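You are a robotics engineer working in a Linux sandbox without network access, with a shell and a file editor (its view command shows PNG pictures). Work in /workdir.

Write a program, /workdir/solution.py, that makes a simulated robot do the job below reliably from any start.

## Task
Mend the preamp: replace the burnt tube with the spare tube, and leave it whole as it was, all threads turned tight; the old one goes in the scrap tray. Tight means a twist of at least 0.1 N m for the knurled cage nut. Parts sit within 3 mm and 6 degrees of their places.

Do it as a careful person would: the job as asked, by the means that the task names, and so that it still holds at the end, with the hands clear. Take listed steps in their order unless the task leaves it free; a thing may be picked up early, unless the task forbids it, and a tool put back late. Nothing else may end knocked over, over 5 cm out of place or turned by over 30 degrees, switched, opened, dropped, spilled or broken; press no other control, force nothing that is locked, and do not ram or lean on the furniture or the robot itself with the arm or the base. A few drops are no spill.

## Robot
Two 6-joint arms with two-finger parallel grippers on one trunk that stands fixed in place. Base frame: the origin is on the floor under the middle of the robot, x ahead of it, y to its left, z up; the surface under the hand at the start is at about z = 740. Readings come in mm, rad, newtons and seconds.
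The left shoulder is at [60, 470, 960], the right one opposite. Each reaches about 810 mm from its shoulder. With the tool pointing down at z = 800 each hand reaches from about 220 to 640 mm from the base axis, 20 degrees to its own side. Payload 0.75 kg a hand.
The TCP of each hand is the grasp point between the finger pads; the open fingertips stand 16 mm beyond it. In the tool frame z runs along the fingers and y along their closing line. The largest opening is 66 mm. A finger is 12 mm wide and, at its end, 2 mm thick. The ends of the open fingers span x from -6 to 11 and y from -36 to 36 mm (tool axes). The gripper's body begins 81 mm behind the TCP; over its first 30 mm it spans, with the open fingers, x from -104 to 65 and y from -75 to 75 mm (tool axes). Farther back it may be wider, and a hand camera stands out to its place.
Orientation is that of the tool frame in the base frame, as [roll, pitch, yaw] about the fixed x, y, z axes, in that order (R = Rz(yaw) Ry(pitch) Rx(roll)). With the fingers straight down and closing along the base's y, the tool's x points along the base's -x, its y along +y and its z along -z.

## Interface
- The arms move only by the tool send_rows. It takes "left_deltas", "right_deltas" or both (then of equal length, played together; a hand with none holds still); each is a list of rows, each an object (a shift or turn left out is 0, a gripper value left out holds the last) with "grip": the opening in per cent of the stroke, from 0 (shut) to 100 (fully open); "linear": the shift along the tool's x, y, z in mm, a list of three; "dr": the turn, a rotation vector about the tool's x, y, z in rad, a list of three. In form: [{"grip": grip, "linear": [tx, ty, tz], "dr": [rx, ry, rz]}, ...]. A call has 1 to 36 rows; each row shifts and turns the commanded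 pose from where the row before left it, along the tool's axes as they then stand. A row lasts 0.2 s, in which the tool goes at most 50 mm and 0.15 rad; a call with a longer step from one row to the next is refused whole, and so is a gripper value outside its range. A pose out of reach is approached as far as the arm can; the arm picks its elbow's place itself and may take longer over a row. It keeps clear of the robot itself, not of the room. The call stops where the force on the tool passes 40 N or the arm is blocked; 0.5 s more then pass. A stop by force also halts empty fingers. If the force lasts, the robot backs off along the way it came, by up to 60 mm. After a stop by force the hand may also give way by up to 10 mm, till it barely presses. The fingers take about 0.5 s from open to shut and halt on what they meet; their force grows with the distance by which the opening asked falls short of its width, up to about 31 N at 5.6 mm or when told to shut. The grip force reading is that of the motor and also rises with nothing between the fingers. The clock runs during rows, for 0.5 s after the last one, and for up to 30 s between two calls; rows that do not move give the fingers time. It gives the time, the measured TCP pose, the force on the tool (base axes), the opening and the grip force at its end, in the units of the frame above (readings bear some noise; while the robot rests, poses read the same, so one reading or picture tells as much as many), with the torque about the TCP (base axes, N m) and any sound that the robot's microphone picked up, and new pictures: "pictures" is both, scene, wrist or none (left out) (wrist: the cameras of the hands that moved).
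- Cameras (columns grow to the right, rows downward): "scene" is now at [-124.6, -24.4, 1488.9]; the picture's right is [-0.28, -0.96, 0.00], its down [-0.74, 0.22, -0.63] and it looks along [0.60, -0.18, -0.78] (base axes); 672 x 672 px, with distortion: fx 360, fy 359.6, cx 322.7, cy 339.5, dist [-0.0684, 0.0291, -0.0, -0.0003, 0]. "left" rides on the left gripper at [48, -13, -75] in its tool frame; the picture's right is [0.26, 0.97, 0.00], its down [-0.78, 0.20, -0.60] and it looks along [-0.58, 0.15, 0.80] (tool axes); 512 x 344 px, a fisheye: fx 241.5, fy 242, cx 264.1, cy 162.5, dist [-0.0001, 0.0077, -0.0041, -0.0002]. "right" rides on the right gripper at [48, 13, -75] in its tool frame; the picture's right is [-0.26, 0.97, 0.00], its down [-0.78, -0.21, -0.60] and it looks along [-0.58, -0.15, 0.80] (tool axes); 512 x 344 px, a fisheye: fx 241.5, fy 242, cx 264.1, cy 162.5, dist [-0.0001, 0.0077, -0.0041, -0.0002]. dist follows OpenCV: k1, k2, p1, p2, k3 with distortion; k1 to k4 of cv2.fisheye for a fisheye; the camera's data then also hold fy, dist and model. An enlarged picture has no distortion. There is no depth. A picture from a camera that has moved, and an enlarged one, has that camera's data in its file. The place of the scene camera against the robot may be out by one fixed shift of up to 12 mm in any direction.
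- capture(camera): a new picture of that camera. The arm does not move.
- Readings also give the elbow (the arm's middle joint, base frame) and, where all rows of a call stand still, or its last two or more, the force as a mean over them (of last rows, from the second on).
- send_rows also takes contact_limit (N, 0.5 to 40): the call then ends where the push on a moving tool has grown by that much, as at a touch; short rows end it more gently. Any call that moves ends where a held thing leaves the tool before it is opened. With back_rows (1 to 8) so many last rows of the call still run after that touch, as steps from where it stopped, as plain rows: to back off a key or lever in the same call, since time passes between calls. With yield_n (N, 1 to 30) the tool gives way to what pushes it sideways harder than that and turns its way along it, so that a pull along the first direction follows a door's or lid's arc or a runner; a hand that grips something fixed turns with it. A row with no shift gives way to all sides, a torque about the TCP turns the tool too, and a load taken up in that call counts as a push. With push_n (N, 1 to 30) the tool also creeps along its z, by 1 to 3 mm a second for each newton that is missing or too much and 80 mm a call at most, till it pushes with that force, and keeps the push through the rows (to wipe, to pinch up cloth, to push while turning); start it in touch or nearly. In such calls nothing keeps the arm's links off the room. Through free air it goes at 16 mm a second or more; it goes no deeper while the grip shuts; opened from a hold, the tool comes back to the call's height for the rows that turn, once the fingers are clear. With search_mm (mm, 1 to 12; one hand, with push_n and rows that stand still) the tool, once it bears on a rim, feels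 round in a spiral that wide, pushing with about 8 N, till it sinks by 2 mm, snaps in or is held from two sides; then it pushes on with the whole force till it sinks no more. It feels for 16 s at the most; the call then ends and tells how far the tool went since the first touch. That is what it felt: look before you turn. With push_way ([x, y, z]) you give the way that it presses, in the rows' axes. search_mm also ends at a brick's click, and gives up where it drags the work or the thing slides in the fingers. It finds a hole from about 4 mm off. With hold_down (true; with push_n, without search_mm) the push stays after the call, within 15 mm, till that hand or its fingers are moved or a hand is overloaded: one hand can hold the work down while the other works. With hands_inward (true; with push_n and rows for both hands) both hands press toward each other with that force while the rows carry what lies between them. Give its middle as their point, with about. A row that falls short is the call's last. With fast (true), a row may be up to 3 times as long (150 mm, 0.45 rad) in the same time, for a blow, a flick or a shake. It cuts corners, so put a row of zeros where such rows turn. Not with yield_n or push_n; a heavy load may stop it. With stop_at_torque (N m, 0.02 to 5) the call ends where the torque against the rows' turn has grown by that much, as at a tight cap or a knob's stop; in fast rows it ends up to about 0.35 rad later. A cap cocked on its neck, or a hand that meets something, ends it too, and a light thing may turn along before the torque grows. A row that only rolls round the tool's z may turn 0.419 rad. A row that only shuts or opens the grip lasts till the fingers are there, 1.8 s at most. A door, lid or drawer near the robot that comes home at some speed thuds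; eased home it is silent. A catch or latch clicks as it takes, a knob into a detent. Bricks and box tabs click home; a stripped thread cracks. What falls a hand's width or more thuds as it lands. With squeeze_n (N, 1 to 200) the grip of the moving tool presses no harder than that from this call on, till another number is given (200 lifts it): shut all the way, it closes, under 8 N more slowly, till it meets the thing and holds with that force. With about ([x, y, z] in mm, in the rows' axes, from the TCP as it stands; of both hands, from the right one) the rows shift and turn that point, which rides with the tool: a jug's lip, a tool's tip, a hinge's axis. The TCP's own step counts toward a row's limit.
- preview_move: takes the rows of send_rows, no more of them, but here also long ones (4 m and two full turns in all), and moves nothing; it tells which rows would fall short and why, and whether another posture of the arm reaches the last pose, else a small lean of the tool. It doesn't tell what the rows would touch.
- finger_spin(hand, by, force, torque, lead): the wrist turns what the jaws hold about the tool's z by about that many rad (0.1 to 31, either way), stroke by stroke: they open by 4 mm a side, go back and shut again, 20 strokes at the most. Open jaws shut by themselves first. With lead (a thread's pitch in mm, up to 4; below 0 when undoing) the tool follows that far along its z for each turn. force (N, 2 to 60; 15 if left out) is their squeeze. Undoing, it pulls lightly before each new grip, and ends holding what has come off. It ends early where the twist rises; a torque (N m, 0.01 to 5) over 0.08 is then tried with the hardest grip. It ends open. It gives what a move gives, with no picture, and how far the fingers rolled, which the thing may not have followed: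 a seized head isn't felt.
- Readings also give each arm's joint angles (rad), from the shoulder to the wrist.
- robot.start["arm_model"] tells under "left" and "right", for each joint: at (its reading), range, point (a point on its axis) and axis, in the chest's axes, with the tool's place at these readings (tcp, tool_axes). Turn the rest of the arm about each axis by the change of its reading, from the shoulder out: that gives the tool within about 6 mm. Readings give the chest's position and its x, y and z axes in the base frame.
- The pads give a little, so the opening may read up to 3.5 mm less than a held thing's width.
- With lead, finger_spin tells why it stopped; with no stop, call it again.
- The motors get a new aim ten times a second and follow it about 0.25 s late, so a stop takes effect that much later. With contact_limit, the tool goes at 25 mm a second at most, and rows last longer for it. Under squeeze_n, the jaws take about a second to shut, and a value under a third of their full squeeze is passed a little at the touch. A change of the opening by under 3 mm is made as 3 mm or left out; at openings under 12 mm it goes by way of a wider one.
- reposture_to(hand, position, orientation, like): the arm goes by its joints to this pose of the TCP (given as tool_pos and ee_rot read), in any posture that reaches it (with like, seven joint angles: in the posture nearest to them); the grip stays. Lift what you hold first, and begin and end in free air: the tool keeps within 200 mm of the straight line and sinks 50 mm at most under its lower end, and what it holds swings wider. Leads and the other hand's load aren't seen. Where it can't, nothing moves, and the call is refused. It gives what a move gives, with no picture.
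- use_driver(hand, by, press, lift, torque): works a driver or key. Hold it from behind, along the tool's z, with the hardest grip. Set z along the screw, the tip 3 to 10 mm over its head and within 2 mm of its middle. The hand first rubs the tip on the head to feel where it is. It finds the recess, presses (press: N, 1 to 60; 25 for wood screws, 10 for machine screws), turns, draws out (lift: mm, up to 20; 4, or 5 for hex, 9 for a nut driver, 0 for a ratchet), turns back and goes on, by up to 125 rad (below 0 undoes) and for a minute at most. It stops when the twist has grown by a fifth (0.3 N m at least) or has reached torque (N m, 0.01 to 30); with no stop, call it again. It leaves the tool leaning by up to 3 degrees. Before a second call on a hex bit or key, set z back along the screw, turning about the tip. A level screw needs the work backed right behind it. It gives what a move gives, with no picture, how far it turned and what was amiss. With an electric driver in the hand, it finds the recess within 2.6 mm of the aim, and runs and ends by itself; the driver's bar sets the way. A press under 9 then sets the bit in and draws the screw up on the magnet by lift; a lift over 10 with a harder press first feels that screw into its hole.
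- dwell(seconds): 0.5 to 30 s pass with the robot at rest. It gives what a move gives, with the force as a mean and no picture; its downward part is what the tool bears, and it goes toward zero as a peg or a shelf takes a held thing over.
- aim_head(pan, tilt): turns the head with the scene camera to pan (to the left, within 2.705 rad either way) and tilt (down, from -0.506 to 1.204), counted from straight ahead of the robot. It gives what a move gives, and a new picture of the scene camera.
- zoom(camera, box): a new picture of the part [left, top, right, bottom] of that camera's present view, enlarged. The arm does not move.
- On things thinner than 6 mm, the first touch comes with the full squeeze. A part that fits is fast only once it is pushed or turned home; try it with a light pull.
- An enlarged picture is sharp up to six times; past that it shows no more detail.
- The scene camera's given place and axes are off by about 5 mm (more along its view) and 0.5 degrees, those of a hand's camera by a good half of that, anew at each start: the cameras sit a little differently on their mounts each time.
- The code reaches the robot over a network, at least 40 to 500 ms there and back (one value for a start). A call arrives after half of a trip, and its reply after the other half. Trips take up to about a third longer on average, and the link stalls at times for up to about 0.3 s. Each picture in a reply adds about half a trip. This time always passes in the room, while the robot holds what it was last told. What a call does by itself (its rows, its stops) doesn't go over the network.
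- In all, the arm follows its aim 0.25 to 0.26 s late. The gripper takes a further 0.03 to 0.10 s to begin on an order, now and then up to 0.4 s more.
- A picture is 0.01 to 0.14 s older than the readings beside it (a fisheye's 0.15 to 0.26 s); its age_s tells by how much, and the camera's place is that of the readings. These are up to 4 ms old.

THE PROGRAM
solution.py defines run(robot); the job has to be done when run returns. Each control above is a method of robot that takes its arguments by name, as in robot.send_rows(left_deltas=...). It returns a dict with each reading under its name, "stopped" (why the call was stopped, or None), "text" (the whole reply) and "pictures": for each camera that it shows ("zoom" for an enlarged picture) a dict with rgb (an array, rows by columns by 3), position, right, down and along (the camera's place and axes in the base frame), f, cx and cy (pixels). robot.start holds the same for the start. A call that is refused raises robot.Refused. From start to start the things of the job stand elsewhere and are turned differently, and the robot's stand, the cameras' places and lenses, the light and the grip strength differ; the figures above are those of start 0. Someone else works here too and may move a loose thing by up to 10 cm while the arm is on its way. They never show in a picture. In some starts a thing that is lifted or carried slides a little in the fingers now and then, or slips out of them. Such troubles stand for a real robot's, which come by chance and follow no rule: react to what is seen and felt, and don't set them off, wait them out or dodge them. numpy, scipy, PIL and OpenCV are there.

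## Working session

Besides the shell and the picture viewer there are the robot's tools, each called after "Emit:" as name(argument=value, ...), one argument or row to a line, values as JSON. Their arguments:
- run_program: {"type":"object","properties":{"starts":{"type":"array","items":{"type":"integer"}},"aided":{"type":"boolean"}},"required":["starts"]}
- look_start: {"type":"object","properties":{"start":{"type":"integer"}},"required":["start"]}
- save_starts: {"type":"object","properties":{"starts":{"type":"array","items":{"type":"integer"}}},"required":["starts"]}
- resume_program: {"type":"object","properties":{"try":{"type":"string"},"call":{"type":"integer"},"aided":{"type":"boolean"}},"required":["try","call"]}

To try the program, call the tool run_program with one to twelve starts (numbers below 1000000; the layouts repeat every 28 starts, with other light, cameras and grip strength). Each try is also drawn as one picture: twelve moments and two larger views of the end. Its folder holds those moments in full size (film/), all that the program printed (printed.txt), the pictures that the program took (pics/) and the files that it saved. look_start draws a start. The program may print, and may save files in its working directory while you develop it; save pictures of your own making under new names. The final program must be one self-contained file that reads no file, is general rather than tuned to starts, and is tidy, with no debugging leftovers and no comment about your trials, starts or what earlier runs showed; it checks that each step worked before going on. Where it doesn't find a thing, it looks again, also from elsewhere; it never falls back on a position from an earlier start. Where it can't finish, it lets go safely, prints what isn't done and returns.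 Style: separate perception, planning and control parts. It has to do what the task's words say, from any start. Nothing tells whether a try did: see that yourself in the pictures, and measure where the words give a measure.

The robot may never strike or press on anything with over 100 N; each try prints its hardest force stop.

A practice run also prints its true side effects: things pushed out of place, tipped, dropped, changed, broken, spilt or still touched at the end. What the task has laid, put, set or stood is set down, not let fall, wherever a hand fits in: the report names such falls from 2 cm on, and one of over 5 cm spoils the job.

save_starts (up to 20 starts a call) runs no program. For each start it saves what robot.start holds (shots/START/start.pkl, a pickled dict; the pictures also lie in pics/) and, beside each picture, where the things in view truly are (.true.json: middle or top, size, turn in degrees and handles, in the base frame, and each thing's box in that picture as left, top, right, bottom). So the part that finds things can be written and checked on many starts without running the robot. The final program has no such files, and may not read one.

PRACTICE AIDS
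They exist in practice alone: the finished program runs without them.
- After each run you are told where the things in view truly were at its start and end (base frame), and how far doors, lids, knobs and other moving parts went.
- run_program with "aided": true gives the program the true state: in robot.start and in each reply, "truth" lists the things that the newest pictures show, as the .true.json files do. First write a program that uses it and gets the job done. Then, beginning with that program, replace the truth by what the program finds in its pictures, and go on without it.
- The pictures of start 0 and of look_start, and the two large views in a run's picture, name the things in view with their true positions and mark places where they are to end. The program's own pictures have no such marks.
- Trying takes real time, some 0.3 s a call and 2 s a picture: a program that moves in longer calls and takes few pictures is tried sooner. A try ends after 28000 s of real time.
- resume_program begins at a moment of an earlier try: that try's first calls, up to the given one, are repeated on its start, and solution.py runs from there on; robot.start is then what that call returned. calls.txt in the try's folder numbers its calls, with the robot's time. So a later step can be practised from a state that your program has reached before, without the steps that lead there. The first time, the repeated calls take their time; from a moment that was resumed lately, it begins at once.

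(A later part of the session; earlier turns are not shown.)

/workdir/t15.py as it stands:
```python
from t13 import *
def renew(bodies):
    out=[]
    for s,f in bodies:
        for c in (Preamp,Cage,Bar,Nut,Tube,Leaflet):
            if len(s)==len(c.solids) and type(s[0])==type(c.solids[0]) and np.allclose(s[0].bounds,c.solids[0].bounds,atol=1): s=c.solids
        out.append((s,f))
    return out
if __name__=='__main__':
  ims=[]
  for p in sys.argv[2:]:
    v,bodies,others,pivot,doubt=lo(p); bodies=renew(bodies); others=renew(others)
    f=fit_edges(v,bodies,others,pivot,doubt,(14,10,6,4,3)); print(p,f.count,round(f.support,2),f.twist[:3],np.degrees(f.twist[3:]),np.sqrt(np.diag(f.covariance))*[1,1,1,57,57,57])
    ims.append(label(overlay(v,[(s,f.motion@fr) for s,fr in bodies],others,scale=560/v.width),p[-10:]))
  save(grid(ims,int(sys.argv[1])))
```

```bash
cd /workdir; cat src/d_hand.py
```

```text
# ======================================================================
# Control: one arm with its gripper and camera
# ======================================================================

STROKE = 66.0
STIFFNESS = np.array([110.0, 120.0, 220.0, 42.0, 60.0, 14.0])
SELF_STEERING = {"push_n", "yield_n"}
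STRETCH = np.array([0, -0.5, 1, 0, -0.5, 0])
ROLL = np.eye(6)[5]


class Link:
    """The line to the robot; it hands each reply's readings to both hands."""

    def __init__(self, robot):
        self.robot, self.reply, self.hands, self.moving, self.sounds = robot, robot.start, [], False, ""

    def call(self, control, **arguments):
        """Pictures are older than the readings beside them, so the arms come to rest before one is taken."""
        if self.moving and control in ("capture", "zoom"):
            self.call("dwell", seconds=0.5)
        self.moving = control in ("send_rows", "aim_head")
        try:
            reply = getattr(self.robot, control)(**arguments)
        except self.robot.Refused as refusal:
            raise Setback(f"the robot refused {control}: {refusal}") from refusal
        if "left_tool_pos" in reply:
            self.reply = reply
            self.sounds += "".join(line for line in reply["text"].splitlines() if line.startswith("heard"))
            for hand in self.hands:
                hand.read(reply)
        return reply


class Arm:
    """Moves one soft arm. Each motor's aim is led ahead of its joint by what friction and load take."""

    def __init__(self, link, side):
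        self.link, self.side, self.sign = link, side, 1 if side == "left" else -1
        start = link.reply
        chest = pose(start["chest position"], np.array(start["chest axes"], float).T)
        self.kinematics = Kinematics(link.robot.start["arm_model"][side], chest)
        self.model = ArmModel(self.kinematics)
        self.joints, self.held = None, None
        self.read(start)
        self.aim = self.felt_aim()
        link.hands.append(self)

    def read(self, reply):
        turn = Rotation.from_euler("xyz", reply[self.side + "_ee_rot"]).as_matrix()
        told = pose(reply[self.side + "_tool_pos"], turn)
        joints = np.array(reply[self.side + "_joint angles"], float)[JOINTS]
        scale = np.array([6, 6, 6, 900, 900, 900.0])
        slope = self.kinematics.jacobian(joints) * scale[:, None]
        miss = twist_between(self.kinematics.forward(joints), told) * scale
        joints += np.linalg.solve(slope.T @ slope + 1500.0 ** 2 * np.eye(6), slope.T @ miss)
        if self.joints is not None:
            self.model.moved(norm((joints - self.joints) * [500, 500, 330, 200, 200, 100]))
        self.joints = joints
        self.opening = float(reply[self.side + "_grip_width"])
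        self.squeeze = float(reply[self.side + "_grip_force"])
        self.force = np.array(reply[self.side + "_wrist_force"], float)
        self.torque = np.array(reply[self.side + "_ft_torque"], float)

    @property
    def frame(self):
        return self.model.tool(self.joints)

    @property
    def position(self):
        return self.frame[:3, 3]

    def miss(self, goal):
        return twist_between(self.frame, goal)

    def band(self, joints):
        """The leads at which each joint just moves backwards and forwards, with what the hand holds."""
        return self.friction(joints) + (self.lead_for(joints, self.held.weight * Z) if self.held else 0)

    def friction(self, joints):
        points = self.kinematics.chain(joints)[1]
        reach = norm((points[4] - points[1])[:2])
        return np.array([[-3.5, -14 - 0.062 * reach, -12.5, -2.5, -5.5, -4], [2.5, -2.5, 2.5, 3.5, 3.5, 4]]) / 1000

    def felt_aim(self):
        """The motors' aim as their torques tell it."""
        _, points, axes = self.kinematics.chain(self.joints)
        torques = np.r_[(np.cross(points[4] - points[:3], self.force) * axes[:3]).sum(1) / 1000,
                        axes[3:] @ self.torque]
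        return self.joints + self.friction(self.joints).mean(0) - (torques - [0, 0.7, 0.2, 0, 0, 0]) / STIFFNESS

    def within_reach(self, goal, elbow=ELBOW_LEAST):
        """The goal, leaned about the grasp point as far as is needed to keep the elbow bent."""
        shoulder, span = self.model.span(elbow)
        for _ in range(6):
            arm = carry(goal, -HAND_LENGTH * Z) - shoulder
            axis = np.cross(goal[:3, 2], unit(arm))
            if norm(arm) < span + 0.01 or norm(axis) < 0.2:
                break
            goal = twist_pose(np.r_[0, 0, 0, axis * (norm(arm) - span) / HAND_LENGTH / (axis @ axis)], goal[:3, 3]) @ goal
        return goal

    def solve(self, goal):
        """Motor angles that truly put the tool at goal, or None."""
        joints = self.model.joints_for(self.within_reach(goal))
        if joints is None:
            return None
        joints[5] = wrap(joints[5])
        limits = self.kinematics.limits
        return joints if ((joints > limits[:, 0] + 0.04) & (joints < limits[:, 1] - 0.04)).all() else None

    def rows(self, aims):
        """Rows through the aims, split where a step is too long for one."""
        rows, before = [], self.aim
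        for aim in aims:
            step = twist_between(self.kinematics.forward(before), self.kinematics.forward(aim))
            only_rolls = np.abs(aim - before)[:5].max() < 1e-9
            count = int(max(norm(step[:3]) / 46, norm(step[3:]) / (0.41 if only_rolls else 0.143))) + 1
            frames = [self.kinematics.forward(before + (aim - before) * part / count) for part in range(count + 1)]
            for first, second in zip(frames, frames[1:]):
                step = inv(first) @ second
                row = {"linear": step[:3, 3].tolist(), "dr": rotvec(step[:3, :3]).tolist()}
                rows.append({"dr": [0.0, 0.0, row["dr"][2]]} if only_rolls else row)
            before = aim
        return rows

    def send(self, rows, aim=None, **options):
        """Plays rows that end at aim; tells whether all of them ran."""
        whole = True
        for first in range(0, len(rows), 36):
            reply = self.link.call("send_rows", **{self.side + "_deltas": rows[first:first + 36]}, **options)
            if reply["stopped"] or "out of reach" in reply["text"]:
                whole = False
                break
        if not whole or SELF_STEERING & set(options):
            self.aim = self.felt_aim()
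        elif aim is not None:
            self.aim = aim
        if self.held and not self.feels(self.held):
            self.held.lose()
            name, self.held = self.held.name, None
            raise Setback(f"the {name} has slipped out of the fingers")
        return whole

    def feels(self, thing):
        return self.opening > thing.width - 5

    def drive(self, aims, rest=0, **options):
        return self.send(self.rows(aims) + [{}] * rest, aims[-1], **options)

    def lead_for(self, joints, force):
        """The further lead that makes the tool push with force."""
        return self.kinematics.jacobian(joints)[:3].T @ force / 1000 / STIFFNESS

    def follow(self, postures, push=None, rest=0, **options):
        """Takes the joints through the postures; with push (N) the tool is expected to touch something."""
        start, band = self.joints, self.band(self.joints)
        lead, before, aims = np.clip(self.aim - start, *band), start, []
        for joints in postures:
            way, band = joints - before, self.band(joints)
            lead = lead + np.clip(np.where(way > 0, band[1], band[0]) - lead, -30 * abs(way), 30 * abs(way))
            aims.append(joints + lead + (0 if push is None else self.lead_for(joints, push)))
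            before = joints
        whole = self.drive(aims, rest, **options)
        if whole and push is None:
            self.forgive_stretch()
            arrived = (np.abs(self.joints - start) > 0.004) & (np.abs(lead - band).min(0) < 0.001)
            self.aim = self.aim + np.where(arrived, 0.5, 0) * (self.joints + lead - self.aim)
            self.aim = np.clip(self.aim, self.joints + band[0] - 0.012, self.joints + band[1] + 0.012)
        return whole

    def forgive_stretch(self):
        """The robot solves a nearly stretched arm loosely; the elbow shows by how much."""
        lead, band = (self.aim - self.joints)[2], self.band(self.joints)[:, 2]
        self.aim = self.aim - STRETCH * (lead - np.clip(lead, *band))

    def line(self, goals, pace, start=None):
        """Postures along straight lines through the goals, at most pace mm apart."""
        postures = [self.joints if start is None else start]
        frame = self.model.tool(postures[0])
        for goal in goals:
            twist = twist_between(frame, goal)
            count = int(max(norm(twist[:3]) / pace, norm(twist[3:]) / min(0.12, pace / 150))) + 1
            for part in (np.arange(count) + 1) / count:
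                joints = self.solve(twist_pose(twist * part, frame[:3, 3]) @ frame)
                if joints is None or np.abs(joints - postures[-1]).max() > 1.0:
                    raise Setback(f"the {self.side} hand cannot reach {goal[:3, 3].round()}")
                postures.append(joints)
            frame = goal
        return postures[1:]

    def glide(self, *goals, pace=20.0, **options):
        return self.follow(self.line(goals, pace), **options)

    def arc(self, start, end, pace):
        """Postures along a straight line in joint space."""
        frames = self.kinematics.skeletons(np.linspace(start, end, 13))[2]
        steps = np.array([twist_between(before, after) for before, after in zip(frames, frames[1:])])
        length = np.linalg.norm(steps[:, :3], axis=1).max() / pace
        turn = np.linalg.norm(steps[:, 3:], axis=1).max() / min(0.125, pace / 240)
        return list(np.linspace(start, end, int(12 * max(length, turn)) + 2)[1:])

    def press(self, force, rest=1, steps=2):
        """Pushes with about this force (N) beyond the friction; tells how far the tool gave way along it."""
        start, band = self.position, self.band(self.joints)
        lead = self.lead_for(self.joints, force)
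        slack = band.mean(0) + np.clip(8 * lead, *(band - band.mean(0)))
        self.drive([self.joints + slack + lead * (i + 1) / steps for i in range(steps)], rest)
        return float((self.position - start) @ unit(force))

    def feel_in(self):
        """Lets the held thing, which bears on a rim, feel round for the hole under a light push."""
        self.send([{}] * 3, push_n=3, search_mm=5, push_way=(-self.frame[2, :3]).tolist())

    def relax(self, *then, **options):
        """Aims at the middle of each joint's friction, where the arm neither pushes nor creeps, then plays rows."""
        aim = self.joints + self.band(self.joints).mean(0)
        return self.send(self.rows([aim]) + list(then), aim, **options)

    def correction(self, goal, point, tolerances):
        """What is amiss, and the step of the fewest and finest joints that mends it (None when all is well)."""
        across, height, tilt = tolerances
        weights = across / np.array([across, across, height, tilt, tilt, tilt])
        here, goal = carry(self.frame, point), self.within_reach(goal)
        miss = np.r_[carry(goal, point) - here, self.miss(goal)[3:]] * weights
        slope = self.kinematics.jacobian(self.joints)
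        slope[:3] += np.cross(slope[3:].T, here - self.position).T
        slope *= weights[:, None]
        choices = [[3, 4, 5], [0, 3, 4, 5], [0, 1, 3, 4, 5], [0, 2, 3, 4, 5], [0, 1, 2, 3, 4, 5]]
        stretched = self.joints[2] < ELBOW_LEAST - 0.08 and norm(miss[3:]) < 3 * across
        if max(norm(miss[:2]), abs(miss[2]), 0 if stretched else norm(miss[3:])) < across:
            return miss / weights, None
        for used in choices[:3] if stretched else choices:
            step = np.zeros(6)
            step[used] = np.linalg.solve(slope[:, used].T @ slope[:, used] + 9 * np.eye(len(used)),
                                         slope[:, used].T @ miss)
            if norm(miss - slope @ step) < 0.7 * across:
                break
        return miss / weights, step

    def settle(self, goal, point=0 * Z, across=0.5, height=1.2, tilt=0.012, tries=7):
        """Brings a point of the tool to where goal has it; the last millimetres are the wrist's."""
        for attempt in range(tries + 1):
            lenience = 1 if attempt < tries - 1 else 3
            miss, step = self.correction(goal, point, (across, height * lenience, tilt * lenience))
            if step is None or attempt == tries:
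                return miss
            start, band = self.joints, self.band(self.joints)
            moving = np.abs(step) > 0.0008
            lead = np.where(moving, np.where(step > 0, band[1], band[0]), band.mean(0))
            if self.drive([start + step * moving + lead], rest=1):
                self.forgive_stretch()
                self.aim = self.aim + np.where(moving, 0.6, 0) * np.clip(self.joints + lead - self.aim, -0.012, 0.012)

    @property
    def wrist(self):
        """The last joint's angle, counted anticlockwise as seen from behind the hand."""
        return self.sign * self.joints[5]

    def roll(self, angle, pace=0.41, first=(), push=0 * Z, **options):
        """Turns the last joint alone, all others relaxed but for the push; first are rows to play before."""
        relaxed = self.joints + self.band(self.joints).mean(0) + self.lead_for(self.joints, push)
        count = int(abs(angle) / pace) + 1
        aims = [relaxed + ROLL * self.sign * angle * i / count for i in range(count + 1)]
        rows = self.rows(aims)
        return self.send(rows[:1] + list(first) + rows[1:], aims[-1], **options)

    def wind(self, angle):
        """Turns the last joint on by a small angle; tells the twist (N m) that it then meets."""
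        self.drive([self.aim + ROLL * self.sign * angle], rest=2)
        return float(np.sign(angle) * self.torque @ self.kinematics.forward(self.joints)[:3, 2])


def grip_row(opening):
    return {"grip": float(np.clip(100 * opening / STROKE, 0, 100))}


class Hand(Arm):
    """An arm with its fingers and its camera."""

    def __init__(self, link, side):
        super().__init__(link, side)
        picture = link.call("capture", camera=side)["pictures"][side]
        self.lens = View(picture)
        self.mount = inv(self.kinematics.forward(self.joints)) @ self.lens.frame

    def grip(self, opening, rest=0, **options):
        return self.send([grip_row(opening)] + [{}] * rest, **options)

    def fingers(self, margin=1.5):
        return finger_solids(self.opening, margin=margin), self.frame

    def view(self, box=None, finest=np.inf):
        if box is None:
            view = View(self.link.call("capture", camera=self.side)["pictures"][self.side])
        else:
            view = View(self.link.call("zoom", camera=self.side, box=list(box))["pictures"]["zoom"], finest)
        view.frame = self.frame @ self.mount
        return view

    def close_view(self, points):
        """An enlarged picture of these points, or the plain one where they fill most of it."""
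        self.lens.frame = self.frame @ self.mount
        return self.view(self.lens.box_round(points, 24, 110), 4 * norm(points.mean(0) - self.lens.eye))

    def find_mount(self, openings=(66, 24)):
        """Measures where the camera sits against the fingertips."""
        views = []
        for opening in openings:
            self.grip(opening, rest=1)
            views.append((self.view((150, 50, 380, 204)), self.opening))
        spread, supports = np.array([2.5, 2.5, 2.5, 0.005, 0.005, 0.005]), []
        doubt, pivot = np.diag(spread ** 2), self.mount[:3, 3].copy()
        for view, opening in views:
            view.frame = self.mount
            bodies = [(finger_solids(opening, BLACK), np.eye(4))]
            start = None if supports else search_picture(view, bodies, [], 12 * Z, 36)
            fit = fit_edges(view, bodies, [], pivot, doubt, (24, 14, 8, 5, 3), start=start)
            supports.append(fit.support)
            if fit.holds(0.6):
                self.mount, doubt = inv(fit.motion) @ self.mount, fit.covariance
        return min(supports) >= 0.6

    def register(self, view, landmarks, others, pivot, loose, least=40, widest=54, support=0.45):
        """Corrects the arm's model by where the landmarks show in its camera's view.

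        loose is how far they may have moved on the table (mm); the result is their share of the
        correction, or None where the picture does not show them.
        """
        slope, doubt = self.model.doubt(self.joints, pivot)
        own = np.diag(np.square([loose, loose, 0, 0, 0, min(loose / 50, 0.15)]))
        doubt, others = doubt + own, [*others, self.fingers(2.5)]
        blur = view.focal[0] * np.sqrt(np.trace(doubt[:3, :3])) / norm(pivot - view.eye)
        rolls = (-0.07, -0.035, 0, 0.035, 0.07) if doubt[5, 5] > 0.02 ** 2 else (0,)
        start = search_picture(view, landmarks, others, pivot, min(widest, 3 * blur), rolls) if min(widest, blur) > 5 else None
        fit = fit_edges(view, landmarks, others, pivot, doubt, (12, 8, 5, 3), start=start)
        if not fit.holds(support, least):
            return None
        self.model.learn(slope, doubt, -fit.twist, fit.covariance)
        view.frame = self.frame @ self.mount
        return twist_pose(own @ np.linalg.solve(doubt, fit.twist), pivot)

    def outline(self):
        """Rough solids of the whole arm, for what it hides from the scene camera."""
        (elbow,), (wrist,), _ = self.model.skeletons(self.joints[None])
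        bodies = [([Box((-35, 35), (-65, 65), (-80, 20), UNKNOWN), Box((-40, 70), (-85, 85), (-110, -65), UNKNOWN),
                    Box((-125, 45), (-45, 45), (-235, -88), UNKNOWN)], self.frame)]
        for start, end in ((self.kinematics.shoulder, elbow), (elbow, wrist)):
            turn = Rotation.align_vectors([unit(end - start)], [Z])[0].as_matrix()
            bodies.append(([Cylinder(0, 0, 55, (-40, norm(end - start) + 30), UNKNOWN)], pose(start, turn)))
        return bodies
```

```bash
cd /workdir; cat src/e_bench.py
```

```text
# ======================================================================
# Perception: what is known of the bench, and the looks that keep it true
# ======================================================================

LIKELY = 0.82


class Bench:
    def __init__(self, link, hands):
        self.link, self.hands = link, hands
        self.preamp = Preamp("preamp")
        self.tubes = [Tube("tube", pose((0, y, TUBE_FOOT)), self.preamp) for y in SOCKET_YS]
        self.bar = Bar("clamp bar", pose(Z * BAR_FOOT), self.preamp)
        self.cage = Cage("cage", pose(Z * CAGE_FOOT), self.preamp)
        self.nuts = [Nut(name, pose((0, y, NUT_FOOT)), self.preamp)
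                     for name, y in (("right nut", -POST_Y), ("left nut", POST_Y))]
        self.spare, self.tray, self.stand = Tube("spare tube"), Tray("scrap tray"), Stand("tube stand")
        self.leaflet, self.trunk = Leaflet("leaflet"), Trunk("trunk", np.eye(4))
        self.movable = [self.tray, self.stand, self.cage, self.bar, *self.nuts, *self.tubes, self.spare]
        self.scene_fix, self.wide, self.free = np.eye(4), None, FreeTable()

    def things(self, *without):
        """All things whose place is known."""
        return [thing for thing in (self.preamp, self.leaflet, self.trunk, *self.movable)
                if thing.known and thing not in without]

    def obstacles(self, *without):
        return [thing for thing in self.things(*without) if thing.bearer not in self.hands]

    def bodies(self, *without):
        return [thing.body for thing in self.things(*without)]

    def assembly(self):
        return [self.preamp, *(thing for thing in self.movable if thing.bearer is self.preamp)]

    def covers(self, *without):
        """What may hide a thing on the table from the scene camera."""
        tall = [thing for thing in self.things(*without) if thing.corners[:, 2].max() > TABLE + 45]
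        return [(thing.bulk, thing.frame) for thing in tall] + [body for hand in self.hands for body in hand.outline()]

    def scene_view(self, points=None):
        box = None if points is None else self.wide.box_round(points, 10, 112)
        if box is None:
            view = self.wide = View(self.link.call("capture", camera="scene")["pictures"]["scene"])
        else:
            view = View(self.link.call("zoom", camera="scene", box=box)["pictures"]["zoom"])
        view.frame = self.scene_fix @ view.frame
        return view

    def find_preamp(self):
        """Finds the preamp with the scene camera; its known size also tells that camera's height and tilt."""
        preamp, before, closed = self.preamp, self.preamp.place, self.cage.bearer is self.preamp
        arms = [body for hand in self.hands for body in hand.outline()]
        shades = Shades(self.scene_view(), arms)
        for score, spot in shades.matches(preamp.closed_marks if closed else preamp.marks, BENCH, angles(60), cell=4):
            if score < 0.7:
                break
            preamp.lay(spot)
            view, parts = self.scene_view(preamp.corners), self.assembly()
            bodies = [part.body for part in parts]
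            start = search_picture(view, bodies, arms, preamp.middle, 30, (-0.03, 0, 0.03), stride=3)
            fit = fit_edges(view, bodies, arms, preamp.middle, (15, 15, 8, 0.009, 0.009, 0.06), (16, 10, 6, 4, 3), start=start)
            if fit.holds(0.45, 100):
                seen = fit.motion @ preamp.frame
                preamp.lay(seen)
                self.scene_fix = preamp.frame @ inv(seen) @ self.scene_fix
                return True
        preamp.place = before
        return False

    def find_leaflet(self):
        shades = Shades(self.scene_view(), self.covers(self.leaflet))
        behind = square(self.preamp.frame @ pose(X * 230), 170)
        yaws = yaw_of(self.preamp.frame) + np.arange(-36, 37, 4) * DEG
        self.leaflet.lay(shades.matches(self.leaflet.marks, behind, yaws, cell=4, count=1)[0][1])

    def survey(self):
        """Checks with the scene camera that what lies on the table is still there, and looks for what is not."""
        shades = Shades(self.scene_view(), self.covers())
        self.free.update(shades)
        for thing in self.movable:
            if thing.bearer is not None:
                continue
            shades.cover(self.covers(thing))
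            if thing.place is not None:
                yaws = yaw_of(thing.spot) + np.array([-6, 0, 6]) * DEG
                if (shades.share_seen(thing.marks, thing.spot) < 0.85
                        or shades.matches(thing.marks, square(thing.spot, 9), yaws, count=1)[0][0] > LIKELY):
                    continue
            self.search(thing, shades, BENCH, self.scene_view)

    def scan(self, hand, thing, point):
        """Looks for a thing round a point of the table with a hand's camera."""
        covers = [(other.bulk, other.frame) for other in self.things(thing) if other.middle[2] > TABLE + 40]
        return self.search(thing, Shades(hand.view(), [*covers, hand.fingers(3)]), square(pose(point), 220), hand.close_view)

    def search(self, thing, shades, area, close_view):
        """Lays the thing where the picture shows its marks and a close view bears out its edges."""
        before, others = thing.place, self.things(thing)
        last = thing.last if before is None else before
        for score, spot in shades.matches(thing.marks, area, yaws_of(thing), count=4):
            taken = any(type(other) is type(thing) and norm(other.middle[:2] - spot[:2, 3]) < 18 for other in others)
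            if score < LIKELY - 0.1 or taken:
                continue
            thing.lay(spot)
            view = close_view(thing.corners)
            close = Shades(view, [(other.bulk, other.frame) for other in others if other.middle[2] > TABLE + 40], shades.table)
            score, spot = close.matches(thing.marks, square(spot, 14), yaws_of(thing, 6 * DEG), cell=2, count=1)[0]
            thing.lay(spot)
            fit = fit_edges(view, [thing.body], [other.body for other in others], thing.middle,
                            (4, 4, 0.01, 1e-4, 1e-4, 0.1), (14, 8, 5, 3))
            if fit.holds(0.45 if score > LIKELY else 0.75) and score > LIKELY - 0.15:
                thing.lay(fit.motion @ thing.spot)
                if thing.period == np.pi and last is not None and last[:3, 0] @ thing.frame[:3, 0] < 0:
                    thing.lay(thing.spot @ flat(0 * Z, np.pi))
                thing.doubt = 5.0
                return True
        thing.place = before
        return False

    def bearings(self, hand):
        """Lets the hand find itself against the preamp; tells whether it did."""
        parts = self.assembly()
        pivot = carry(self.preamp.frame, Z * 90)
        others = self.bodies(*parts)
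        motion = hand.register(hand.view(), [part.body for part in parts], others, pivot, self.preamp.doubt)
        if motion is not None:
            self.preamp.lay(motion @ self.preamp.frame)
            self.preamp.doubt = 0.2
        return motion is not None

    def locate(self, hand, thing):
        """Measures with the hand's camera where a thing on the table lies; tells whether it is there."""
        view, before, others = hand.close_view(thing.corners), thing.place, self.bodies(thing)
        shades = Shades(view, [hand.fingers(3)])
        if thing.doubt > 2:
            yaws = yaw_of(thing.spot) + (np.arange(-16, 17, 4) * DEG if thing.period else np.zeros(1))
            marked = shades.matches(thing.marks, square(thing.spot, 24), yaws, cell=2, count=1)
            guesses, scene = [], [*others, hand.fingers(2.5)]
            for spot in (thing.spot, marked[0][1]):
                thing.lay(spot)
                start = search_picture(view, [thing.body], scene, thing.middle, 16)
                fit = fit_edges(view, [thing.body], scene, thing.middle, (8, 8, 2, 0.01, 0.01, 0.1), (16, 10, 6, 4), start=start)
                guesses.append((fit.merit, fit.motion @ thing.spot))
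            thing.lay(max(guesses, key=lambda guess: guess[0])[1])
            thing.doubt = 8.0
        support = 0.25 if shades.score(thing.marks, thing.spot) > 0.75 else 0.65
        motion = hand.register(view, [thing.body], others, thing.middle, thing.doubt, 16, 0, support)
        if motion is None:
            thing.place = before
            return False
        thing.lay(motion @ thing.spot)
        thing.doubt = 1.0
        return True

    def measure_hold(self, hand):
        """Measures how the held thing sits in the fingers, also after a long slide; tells whether the picture showed it."""
        thing, axes = hand.held, np.kron(np.eye(2), hand.frame[:3, :3])
        view = hand.view() if isinstance(thing, (Bar, Cage)) else hand.close_view(thing.corners)
        others, pivot = [*self.bodies(thing), hand.fingers(1.5)], carry(hand.frame, PAD)

        def fitted(slide, x=0.0, z=0.0, pitch=0.0):
            spread = np.array([slide, 0.4, slide, 0.02, 0.03 * slide, 0.015])
            start = twist_pose(axes @ (x, 0, z, 0, pitch, 0), pivot)
            return fit_edges(view, [thing.body], others, pivot, axes @ np.diag(spread ** 2) @ axes.T, (14, 10, 6, 4, 3), start=start)

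        fit = fitted(thing.doubt)
        if not fit.holds(0.62, 16):
            starts = itertools.product((-7, 0, 7), (0, 6), (-0.2, 0, 0.2))
            slid = max((fitted(7, *start) for start in starts), key=lambda fit: fit.merit)
            fit = slid if slid.merit > 1.25 * fit.merit and slid.holds(0.55, 16) else fit
        if fit.holds(0.45, 16):
            thing.put(fit.motion @ thing.frame)
            thing.doubt = 0.7
        return fit.holds(0.45, 16)

    def measure_seat(self, hand, part):
        """How far (mm, rad) a part that has been let go is from its place on the preamp; None where it does not show."""
        view, rest = hand.view(), [thing for thing in self.assembly() if thing is not part]
        others = [*self.bodies(*self.assembly()), hand.fingers(2.5)]
        pivot = carry(self.preamp.frame, Z * 90)
        hand.register(view, [thing.body for thing in rest], [*others, (part.bulk, part.frame)], pivot, 0.2)
        others += [thing.body for thing in rest]
        fit = fit_edges(view, [part.body], others, part.middle, (1.5, 1.5, 4, 0.03, 0.03, 0.02), (14, 10, 6, 4, 3))
        return fit.twist if fit.holds(0.45, 16) else None

    def burnt_tube(self):
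        """The tube whose dome has gone milky, or None where the picture leaves a doubt."""
        view = self.scene_view(np.vstack([tube.corners for tube in self.tubes]))
        mottles = [mottle(view, tube) for tube in self.tubes]
        least, second = np.sort(mottles)[:2]
        return self.tubes[int(np.argmin(mottles))] if least < 0.6 * second else None
```

```bash
cd /workdir; cat src/f_job.py; cat src/g_job.py
```

```text
# ======================================================================
# Control: the moves that the job is made of
# ======================================================================

WRIST_END, NUT_IN_HAND, AWKWARD = 2.8, np.array([0.7, 0, 11.0]), 3.5


class Worker:
    def __init__(self, robot):
        self.link = Link(robot)
        self.hands = [Hand(self.link, side) for side in ("left", "right")]
        self.bench = Bench(self.link, self.hands)

    # ---- getting about

    @staticmethod
    def home_of(hand):
        return upright((250, 550 * hand.sign, 1080), 0)

    def at_home(self, hand):
        return norm(hand.miss(self.home_of(hand))[:3]) < 40

    def travel(self, hand, goal):
        """Takes the hand to goal round all known things, the other hand having gone out of its way."""
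        for other in self.hands:
            if other is not hand and not self.at_home(other):
                self.go(other, self.home_of(other))
        self.go(hand, goal)

    def go(self, hand, goal):
        obstacles, pace = self.bench.obstacles(), 26.0 if hand.held else 40.0
        for _ in range(3):
            if hand.follow(plan_route(hand, goal, obstacles, pace)):
                return
            if self.link.reply["stopped"]:
                break
        raise Setback(f"the {hand.side} arm was stopped on its way: {self.link.reply['stopped']}")

    def withdraw(self):
        for hand in self.hands:
            if not self.at_home(hand):
                self.go(hand, self.home_of(hand))

    # ---- finding things

    def find_preamp(self):
        self.withdraw()
        for pan, tilt in ((0.25, 0.95), (0.0, 0.85), (0.4, 1.05), (-0.3, 1.0)):
            self.link.call("aim_head", pan=pan, tilt=tilt)
            if self.bench.find_preamp():
                return
        raise Setback("the preamp was not found")

    def calibrate(self, hand):
        """Measures the hand's camera against its fingers, and the arm against the preamp."""
        bench = self.bench
        for station in mount_poses(hand, bench.free, bench.obstacles())[:4]:
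            self.travel(hand, station)
            if hand.find_mount():
                break
        else:
            raise Setback(f"the {hand.side} camera does not see its fingers")
        sightings = 0
        for back, height, yaw in ((40, 270, 0), (40, 240, -60), (80, 290, -30), (60, 260, 40)):
            self.travel(hand, upright(carry(bench.preamp.frame, (-back, 60 * hand.sign, height)), yaw * DEG * hand.sign))
            sightings += bench.bearings(hand)
            if sightings == 2:
                return
        raise Setback(f"the {hand.side} camera does not see the preamp")

    def find(self, thing):
        """Makes sure of a thing's place: by the scene camera, else by the hands' cameras from several sides."""
        bench = self.bench
        bench.survey()
        if thing.place is None and not all(map(self.at_home, self.hands)):
            self.withdraw()
            bench.survey()
        near = bench.preamp.middle * Y if thing.last is None else thing.last[:3, 3]
        points = lattice((200, 560), (-260, 580), TABLE, 210)
        for point in sorted(points, key=lambda point: norm((point - near)[:2]))[:8]:
            if thing.place is not None:
                return
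            station = lookout([hand for hand in self.hands if not hand.held], point, bench.obstacles())
            if station:
                station[0].grip(STROKE)
                self.travel(*station)
                bench.scan(station[0], thing, point)
        if thing.place is None:
            raise Setback(f"the {thing.name} was not found")

    def sight(self, hand, thing):
        """Looks at a thing from where the hand is, before it comes nearer."""
        if self.bench.preamp in (thing, thing.bearer):
            if not self.bench.bearings(hand):
                raise Setback("the preamp is not where it was")
        elif not self.bench.locate(hand, thing):
            thing.lose()
            raise Setback(f"the {thing.name} is not where it was")

    def look(self, hand):
        """Measures the held thing against the fingers and the hand against the preamp."""
        self.bench.measure_hold(hand)
        self.sight(hand, self.bench.preamp)

    # ---- taking and putting

    def reach(self, hand, thing, grasp):
        """Brings the open fingers round a thing, looking as they come."""
        hand.grip(thing.opening)
        self.travel(hand, shifted(thing.frame @ grasp, Z * 55))
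        self.sight(hand, thing)
        hand.glide(shifted(thing.frame @ grasp, Z * 27), pace=10)
        self.sight(hand, thing)
        hand.glide(thing.frame @ grasp, pace=5)
        hand.settle(thing.frame @ grasp, across=0.9, height=1.2, tilt=0.02, tries=3)

    def clasp(self, hand, thing):
        hand.relax(grip_row(0), squeeze_n=thing.squeeze)
        self.check_grip(hand, thing)

    @staticmethod
    def check_grip(hand, thing):
        if abs(hand.opening - thing.width) > 3.5:
            raise Setback(f"the {thing.name} is not between the fingers")

    @staticmethod
    def comes_free(hand, forces):
        """Pulls upwards with these forces in turn; where the thing stays, the hand goes back to where it was."""
        start = hand.frame
        for force in forces:
            for _ in range(3):
                rise = hand.press(force * Z)
                if hand.position[2] > start[2, 3] + 11:
                    return True
                if rise < 1.5:
                    break
        hand.glide(start, pace=4)
        return False

    def take(self, thing, plan):
        hand, rise, plugged = plan.hand, thing.rise if thing.bearer else 45.0, thing.seated and isinstance(thing, Tube)
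        self.reach(hand, thing, plan.turn @ plan.grasp)
        start = thing.frame @ plan.turn @ plan.grasp
        self.clasp(hand, thing)
        offset = (inv(hand.frame) @ start)[:3, 3] * [1, 0, 1]
        if plugged and not self.comes_free(hand, (4, 7, 10, 14, 18)):
            raise Setback("the tube does not come out of its socket")
        hand.held, thing.bearer, thing.place, thing.seated = thing, hand, pose(offset) @ inv(plan.grasp), False
        thing.doubt = 1.5
        hand.glide(shifted(start, Z * 12), shifted(start, Z * rise), pace=8)
        self.bench.measure_hold(hand)

    def parking(self, thing):
        bench = self.bench
        return parking_places(thing, bench.free, bench.obstacles(thing, bench.trunk), bench.preamp.middle)

    def best_for(self, hand, places):
        """The best of the places for the held thing as it is held, or None."""
        return places.best(hand, inv(hand.held.place), hand.held.opening, self.bench.obstacles())[1]

    def fetch(self, thing, goals, hands):
        """Takes a thing up in a grip that suits one of the goals, by way of a handier spot on the table if need be."""
        if thing.bearer in self.hands:
            if thing.bearer in hands and self.best_for(thing.bearer, goals) is not None:
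                return thing.bearer
            self.set_down(thing.bearer, self.parking(thing))
        obstacles = self.bench.obstacles(thing)
        plan = plan_carry(hands, thing, goals, obstacles)
        if plan is None or plan.cost > AWKWARD and thing.bearer is None:
            places = relay_places(hands, thing, self.parking(thing), goals, obstacles)
            relay = plan_carry(self.hands, thing, places, obstacles)
            if relay and (plan is None or relay.cost < 1.5 * plan.cost):
                self.take(thing, relay)
                self.set_down(relay.hand, places)
                plan = plan_carry(hands, thing, goals, obstacles)
        if plan is None:
            raise Setback(f"no hand can carry the {thing.name}")
        self.take(thing, plan)
        return plan.hand

    def release(self, hand, bearer):
        thing, hand.held = hand.held, None
        thing.hand_to(bearer)
        hand.relax(grip_row(thing.opening), {})
        hand.glide(shifted(hand.frame, Z * 40), pace=12)

    def set_down(self, hand, places, vessel=None):
        """Sets the held thing down at the best of the places, on the table or in a vessel, and lets go once it bears."""
        thing, goal = hand.held, self.best_for(hand, places)
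        if goal is None:
            raise Setback(f"there is no place for the {thing.name}")
        self.travel(hand, shifted(goal @ inv(thing.place), Z * 45))
        self.bench.measure_hold(hand)
        if vessel:
            place = inv(vessel.frame) @ goal
            self.sight(hand, vessel)
            goal = vessel.frame @ place
            hand.glide(shifted(goal @ inv(thing.place), Z * 35), pace=8)
        tool = goal @ inv(thing.place)
        hand.glide(shifted(tool, Z * 9), pace=8)
        hand.glide(shifted(tool, -2 * Z), pace=3, push=-Z * (thing.weight + 0.7), rest=1)
        if hand.miss(tool)[2] < -8:
            raise Setback(f"something is in the way of the {thing.name}")
        self.release(hand, vessel)
        if not vessel:
            thing.lay(thing.spot)
            thing.doubt = 3.0

    def seat(self, hand, places):
        """Lowers the held part into its seat on the preamp and presses it home."""
        part, preamp, goal = hand.held, self.bench.preamp, self.best_for(hand, places)
        if goal is None:
            raise Setback(f"the {part.name} cannot be put in as it is held")
        place = inv(preamp.frame) @ goal

        def tool(height, aside=0 * Z):
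            return shifted(preamp.frame @ place, Z * height + aside) @ inv(part.place)

        def amiss():
            return carry(part.frame, Z * part.lead) - carry(preamp.frame @ place, Z * part.lead)

        self.travel(hand, tool(part.rise))
        self.look(hand)
        if isinstance(part, Cage):
            hand.settle(tool(part.rise), across=1.0, height=3, tilt=0.012, tries=3)
        for _ in range(4):
            hand.glide(tool(part.entry + 6), pace=7)
            self.look(hand)
            hand.settle(tool(part.entry + 4), carry(part.place, Z * part.lead), across=0.5, height=2, tilt=0.008, tries=5)
            self.link.sounds, part.doubt = "", 2.0
            hand.glide(tool(part.entry - 8), pace=2.5, rest=1)
            if amiss()[2] > part.entry - 5:
                hand.feel_in()
            if amiss()[2] < part.entry - 4:
                hand.glide(tool(0, amiss() * [1, 1, 0]), pace=2.5, rest=1)
                if self.press_home(hand, place):
                    break
        else:
            raise Setback(f"the {part.name} does not go home")
        self.release(hand, preamp)
        part.place, preamp.doubt = place, 1.5
        self.check_seat(hand, part)

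    def press_home(self, hand, place):
        """Presses the held part down; a tube is home when it snaps in, any other part when it is seen to be down."""
        part = hand.held
        for force in part.presses:
            if "snap" not in self.link.sounds:
                hand.press(-force * Z)
        hand.relax({})
        if isinstance(part, Tube):
            return "snap" in self.link.sounds
        self.look(hand)
        amiss = twist_between(self.bench.preamp.frame @ place, part.frame)
        return amiss[2] < 4 and norm(amiss[3:]) < 0.04

    def check_seat(self, hand, part):
        amiss = self.bench.measure_seat(hand, part)
        part.seated = amiss is None or (norm(amiss[:3]) < 4 and norm(amiss[3:]) < 0.05)
        if not part.seated:
            part.put(twist_pose(amiss, part.middle) @ part.frame)
            raise Setback(f"the {part.name} does not sit in its place")

    # ---- the nuts

    def over_post(self, hand, nut, height, wrist, point=NUT_IN_HAND):
        """The tool with this point of it on the nut's post and its last joint at wrist, as upright as its reach allows."""
        goal = carry(self.bench.preamp.frame, (*nut.seat[:2, 3], height))
        tool = upright(goal, 0)
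        for _ in range(4):
            tool = hand.within_reach(shifted(tool, goal - carry(tool, point)))
            tool = tool @ flat(0 * Z, hand.sign * hand.model.postures(tool[None])[0, 5] - wrist)
        return shifted(tool, goal - carry(tool, point))

    def hand_for(self, nut):
        spot = carry(self.bench.preamp.frame, nut.seat[:3, 3])
        return min(self.hands, key=lambda hand: norm(spot - hand.kinematics.shoulder))

    def grip_on_post(self, hand, nut, wrist):
        return self.over_post(hand, nut, NUT_FOOT + NUT_HEIGHT / 2 + 0.45 * (nut.place[2, 3] - NUT_FOOT), wrist)

    def regrip(self, hand, nut, wrist):
        """Shuts the fingers on a nut on its post with the last joint at wrist, coming from afar or from the last stroke."""
        if norm(hand.miss(self.grip_on_post(hand, nut, wrist))[:3]) > 15:
            self.reach(hand, nut, inv(nut.frame) @ self.grip_on_post(hand, nut, wrist))
        else:
            hand.roll(wrist - hand.wrist, first=[grip_row(nut.opening)])
        hand.settle(self.grip_on_post(hand, nut, wrist), NUT_IN_HAND, across=0.8, height=1.4, tilt=0.03)
        self.clasp(hand, nut)

    @staticmethod
    def count_turn(nut, angle):
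        nut.place[2, 3] = np.clip(nut.place[2, 3] + PITCH * angle / (2 * np.pi), NUT_FOOT, NUT_FOOT + THREAD)

    def unscrew(self, nut):
        """Turns a nut off its post and lifts it clear."""
        hand, nut.seated = self.hand_for(nut), False
        for _ in range(12):
            self.regrip(hand, nut, -WRIST_END)
            start, grasp = hand.wrist, inv(nut.frame) @ hand.frame
            hand.roll(WRIST_END - start)
            self.check_grip(hand, nut)
            self.count_turn(nut, hand.wrist - start)
            if nut.place[2, 3] > NUT_FOOT + THREAD - 0.9 and self.comes_free(hand, (4, 5.5)):
                break
        else:
            raise Setback(f"the {nut.name} does not come off")
        hand.held, nut.bearer, nut.place = nut, hand, inv(upright(Z * grasp[2, 3], 0))
        nut.doubt = 2.0
        hand.glide(shifted(hand.frame, Z * 25), pace=10)
        self.bench.measure_hold(hand)

    def screw_on(self, hand):
        """Sets the held nut on its post and turns it till its thread holds against a pull."""
        nut = hand.held

        def tool(foot):
            return self.over_post(hand, nut, foot, WRIST_END, carry(nut.place, 0 * Z))

        self.travel(hand, tool(POST_TOP + 28))
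        self.look(hand)
        for push in (5, 6.5, 8, 8, 10):
            hand.glide(tool(POST_TOP + 6), pace=7)
            self.look(hand)
            hand.settle(tool(POST_TOP + 3), carry(nut.place, 0 * Z), across=0.4, height=1.5, tilt=0.02)
            hand.glide(tool(NUT_FOOT + THREAD - 2), pace=2, rest=1)
            hand.press(-push * Z)
            hand.roll(-WRIST_END - hand.wrist, pace=0.25, push=-push * Z, stop_at_torque=0.2)
            if not self.comes_free(hand, (3, 4.5)):
                break
            hand.roll(WRIST_END - hand.wrist)
        else:
            raise Setback(f"the thread of the {nut.name} does not take")
        hand.held, nut.bearer, nut.place = None, self.bench.preamp, shifted(nut.seat, Z * (THREAD - 0.9))

    def tighten(self, nut):
        """Runs a nut down in strokes; the last bit goes in small steps, and a fresh grip has to meet the same twist."""
        hand = self.hand_for(nut)
        for _ in range(12):
            self.regrip(hand, nut, WRIST_END)
            start = hand.wrist
            run = min(2 * np.pi * (nut.place[2, 3] - NUT_FOOT) / PITCH - 2.0, start + WRIST_END)
            if run > 0.3:
                hand.roll(-run, pace=0.35, stop_at_torque=0.08)
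            tight = self.wind_up(hand, nut)
            self.count_turn(nut, hand.wrist - start)
            if tight:
                self.regrip(hand, nut, hand.wrist + 1.0)
                if max(hand.wind(-0.12) for _ in range(3)) > 0.14:
                    break
        else:
            raise Setback(f"the {nut.name} does not come tight")
        hand.relax(grip_row(nut.opening), {})
        hand.glide(shifted(hand.frame, Z * 40), pace=12)
        nut.place, nut.seated, self.bench.preamp.doubt = nut.seat.copy(), True, 1.5

    def wind_up(self, hand, nut):
        """Turns on in small steps to the end of the stroke; tells whether the twist has risen to that of a tight nut."""
        twists = [0.0, 0.0]
        while hand.wrist > 0.2 - WRIST_END and len(twists) < 32:
            self.check_grip(hand, nut)
            twists.append(hand.wind(-0.2))
            if min(twists[-3:]) > 0.12 or min(twists[-2:]) > 0.17:
                return True
        return False


# ======================================================================
# Control: the job, step by step
# ======================================================================

TRIES_PER_STEP = 4


class Job(Worker):
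    """Picks each step from where the parts are, so that it can go on after any setback."""

    def __init__(self, robot):
        super().__init__(robot)
        self.uncalibrated, self.burnt = list(self.hands), None

    def steps_left(self):
        """What remains to be done, in its order: each step's name, its method and that method's arguments."""
        bench, steps = self.bench, []
        if self.uncalibrated:
            steps.append(("find the things on the bench", self.orient))
        if not bench.spare.seated:
            steps += [(f"take the {part.name} off", self.remove, part)
                      for part in (*bench.nuts, bench.cage, bench.bar) if part.bearer is not None]
        if self.burnt is None or self.burnt.bearer is not bench.tray:
            steps.append(("lay the burnt tube in the scrap tray", self.scrap))
        for part in (bench.spare, bench.bar, bench.cage):
            if steps or not part.seated:
                steps.append((f"fit the {part.name}", self.fit, part))
        opened = bool(steps)
        return steps + [(f"screw the {nut.name} tight", self.fasten, nut)
                        for nut in bench.nuts[::-1] if opened or not nut.seated]

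    def orient(self):
        bench = self.bench
        self.find_preamp()
        bench.find_leaflet()
        bench.survey()
        bench.preamp.doubt = 0.2
        while self.uncalibrated:
            self.calibrate(self.uncalibrated[0])
            self.uncalibrated.pop(0)
        for thing in (bench.spare, bench.tray):
            if thing.place is None:
                self.find(thing)

    def remove(self, part):
        if isinstance(part, Nut) and part.bearer is self.bench.preamp:
            self.unscrew(part)
        self.bench.survey()
        places = self.parking(part)
        self.set_down(self.fetch(part, places, self.hands), places)

    def scrap(self):
        bench = self.bench
        if self.burnt is None:
            self.withdraw()
            self.burnt = bench.burnt_tube()
            if self.burnt is None:
                raise Setback("the burnt tube cannot be told from the others")
            bench.spare.seat = self.burnt.seat
        self.find(bench.tray)
        if self.burnt.place is None:
            self.find(self.burnt)
        places = tray_places(bench.tray)
        self.set_down(self.fetch(self.burnt, places, self.hands), places, bench.tray)

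    def fit(self, part):
        self.find(part)
        places = likenesses(part, self.bench.preamp.frame @ part.seat, part.rise)
        self.seat(self.fetch(part, places, self.hands), places)

    def fasten(self, nut):
        if nut.bearer is not self.bench.preamp:
            self.find(nut)
            self.screw_on(self.fetch(nut, self.parking(nut), [self.hand_for(nut)]))
        self.tighten(nut)

    def recover(self):
        """After a setback: lets go of what is not being carried, clears the view and looks at the preamp afresh."""
        for hand in self.hands:
            if not hand.held and hand.squeeze > 5:
                hand.relax(grip_row(hand.opening + 11), {})
        self.find_preamp()
        self.bench.preamp.doubt = 3.0

    def work(self):
        failures, shaken = [], False
        while self.steps_left():
            name, step, *arguments = self.steps_left()[0]
            if failures.count(name) == TRIES_PER_STEP:
                return
            try:
                if shaken:
                    self.recover()
                shaken = False
                step(*arguments)
            except Setback as setback:
                print(f"Setback while trying to {name}: {setback}.")
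                failures.append(name)
                shaken = True

    def leave(self):
        """Sets down whatever is still held and takes the hands away."""
        for hand in self.hands:
            try:
                if hand.held:
                    self.set_down(hand, self.parking(hand.held))
                elif hand.squeeze > 5:
                    hand.relax(grip_row(hand.opening + 11), {})
                if not self.at_home(hand):
                    self.go(hand, self.home_of(hand))
            except Setback as setback:
                print(f"The {hand.side} hand is not clear: {setback}.")


def run(robot):
    job = Job(robot)
    job.work()
    job.leave()
    left = [name for name, *_ in job.steps_left()]
    print("Not done: " + "; ".join(left) + "." if left else "The preamp is mended.")
```

```bash
cd /workdir; cat t19.py; cat ed.py; cat dev.py; cat f.py; ls runs | tail -20
```

```text
from t15 import *
import re,time
TRUE={'031_start3':(347,63),'031_start4':None,'033_start0':(206,57),'033_start6':(301,-60),'033_start1':(347,368),'033_start2':(441,367),'033_start5':(298,188),'033_start7':(325,94)}
if __name__=='__main__':
  ims=[]
  for run,t in TRUE.items():
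    txt=open(f'runs/{run}/printed.txt').read(); k=0
    for m in re.finditer(r'fit#(\d+) (search|register) n=(\d+) s=([\d.]+)',txt):
        v,bodies,others,pivot,doubt=lo(f'runs/{run}/fit{int(m[1]):03}.pkl'); bodies=renew(bodies); others=renew(others)
        if len(bodies)!=1 or bodies[0][0] is not Tube.solids: continue
        T=Tube('t',bodies[0][1]); true=m[2]=='register' or (t is not None and norm(T.middle[:2]-t)<18)
        if T.middle[2]>780: continue
        sh=Shades(v,others[-1:] if m[2]=='register' else [])
        t0=time.time()
        st=search_level(v,bodies,others,T.middle,15,.27); t1=time.time()
        f=fit_edges(v,bodies,others,T.middle,(8,8,2,.02,.02,.15),(6,4,3),start=st)
        sc=sh.score(T.marks,f.motion@T.spot)
        print(run[-6:],m[1],m[2],'TRUE ' if true else 'false',f'old s={m[4]} marks {sc:.2f} new s= {f.support:.2f} n={f.count} {f.twist[[0,1,2,5]]} {t1-t0:.2f}s')
        k+=true
        if true and len(ims)<36 and k<11:
            im=overlay(v,[(s,f.motion@fr) for s,fr in bodies],others,scale=1); c=v.project(T.middle).astype(int); r=int(60*v.focal[0]/norm(T.middle-v.eye))
            im=cv2.resize(im[max(c[1]-r,0):c[1]+r,max(c[0]-r,0):c[0]+r],(200,200),interpolation=cv2.INTER_AREA); ims.append(label(im,f'{run[-1]} {m[1]} {f.support:.2f}'))
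  save(grid(ims,7))
def sub(p,a,b):
    p='/workdir/'+p; s=open(p).read(); assert a in s,(p,a); assert s.count(a)==1,(p,a,s.count(a)); open(p,'w').write(s.replace(a,b))
def between(p,a,b,new):
    p='/workdir/'+p; s=open(p).read(); i=s.index(a); j=s.index(b,i) if b else len(s); open(p,'w').write(s[:i]+new+s[j:])
import copy, glob, json, pickle, os, sys
for f in sorted(glob.glob('/workdir/src/*.py')):
    exec(compile(open(f).read(), f, 'exec'))
np.set_printoptions(precision=2,suppress=True,linewidth=170)
def load(png):
    d=json.load(open(png[:-4]+'.json')); d['rgb']=cv2.imread(png)[:,:,::-1].copy(); return View(d)
def overlay(view,bodies,others=(),scale=2,backdrop=None,img=None,col=(0,255,0)):
    im=cv2.resize(view.rgb,None,fx=scale,fy=scale,interpolation=cv2.INTER_CUBIC) if img is None else img
    p=visible_edges(view,bodies,others)[0]
    for u in view.project(p):
        cv2.circle(im,tuple(np.round(((u+.5)*scale-.5)*16).astype(int)),14,col,-1,cv2.LINE_AA,4)
    return im
def save(im,name='m'): cv2.imwrite(f'/workdir/pics/{name}.png',im[:,:,::-1])
def grid(ims,cols):
    h=max(i.shape[0] for i in ims);w=max(i.shape[1] for i in ims);rows=-(-len(ims)//cols)
    M=np.zeros((h*rows,w*cols,3),np.uint8)
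    for k,i in enumerate(ims): M[k//cols*h:k//cols*h+i.shape[0],k%cols*w:k%cols*w+i.shape[1]]=i
    return M
def label(im,t):
    cv2.putText(im,t,(4,14),cv2.FONT_HERSHEY_SIMPLEX,.5,(0,0,0),3,cv2.LINE_AA);cv2.putText(im,t,(4,14),cv2.FONT_HERSHEY_SIMPLEX,.5,(255,255,0),1,cv2.LINE_AA); return im
import sys,glob,os
from PIL import Image
# python f.py RUN cols size n n n
run=glob.glob(f'/workdir/runs/{sys.argv[1]}*')[0]; cols=int(sys.argv[2]); S=int(sys.argv[3])
ims=[Image.open(f'{run}/fit{int(n):03}.jpg') for n in sys.argv[4:] if os.path.exists(f'{run}/fit{int(n):03}.jpg')]
ims=[i.resize((S,int(i.height*S/i.width)),Image.LANCZOS) for i in ims]; H=max(i.height for i in ims)
M=Image.new('RGB',(S*cols,H*(-(-len(ims)//cols))))
for k,i in enumerate(ims): M.paste(i,(k%cols*S,k//cols*H))
M.save('/workdir/pics/m.png')
020_start2
021_start2
022_start2
023_start2
024_start2
025_start2
026_start2
027_start2
028_start2
029_start2
030_start0
031_start3
031_start4
032_start3
033_start0
033_start1
033_start2
033_start5
033_start6
033_start7
```

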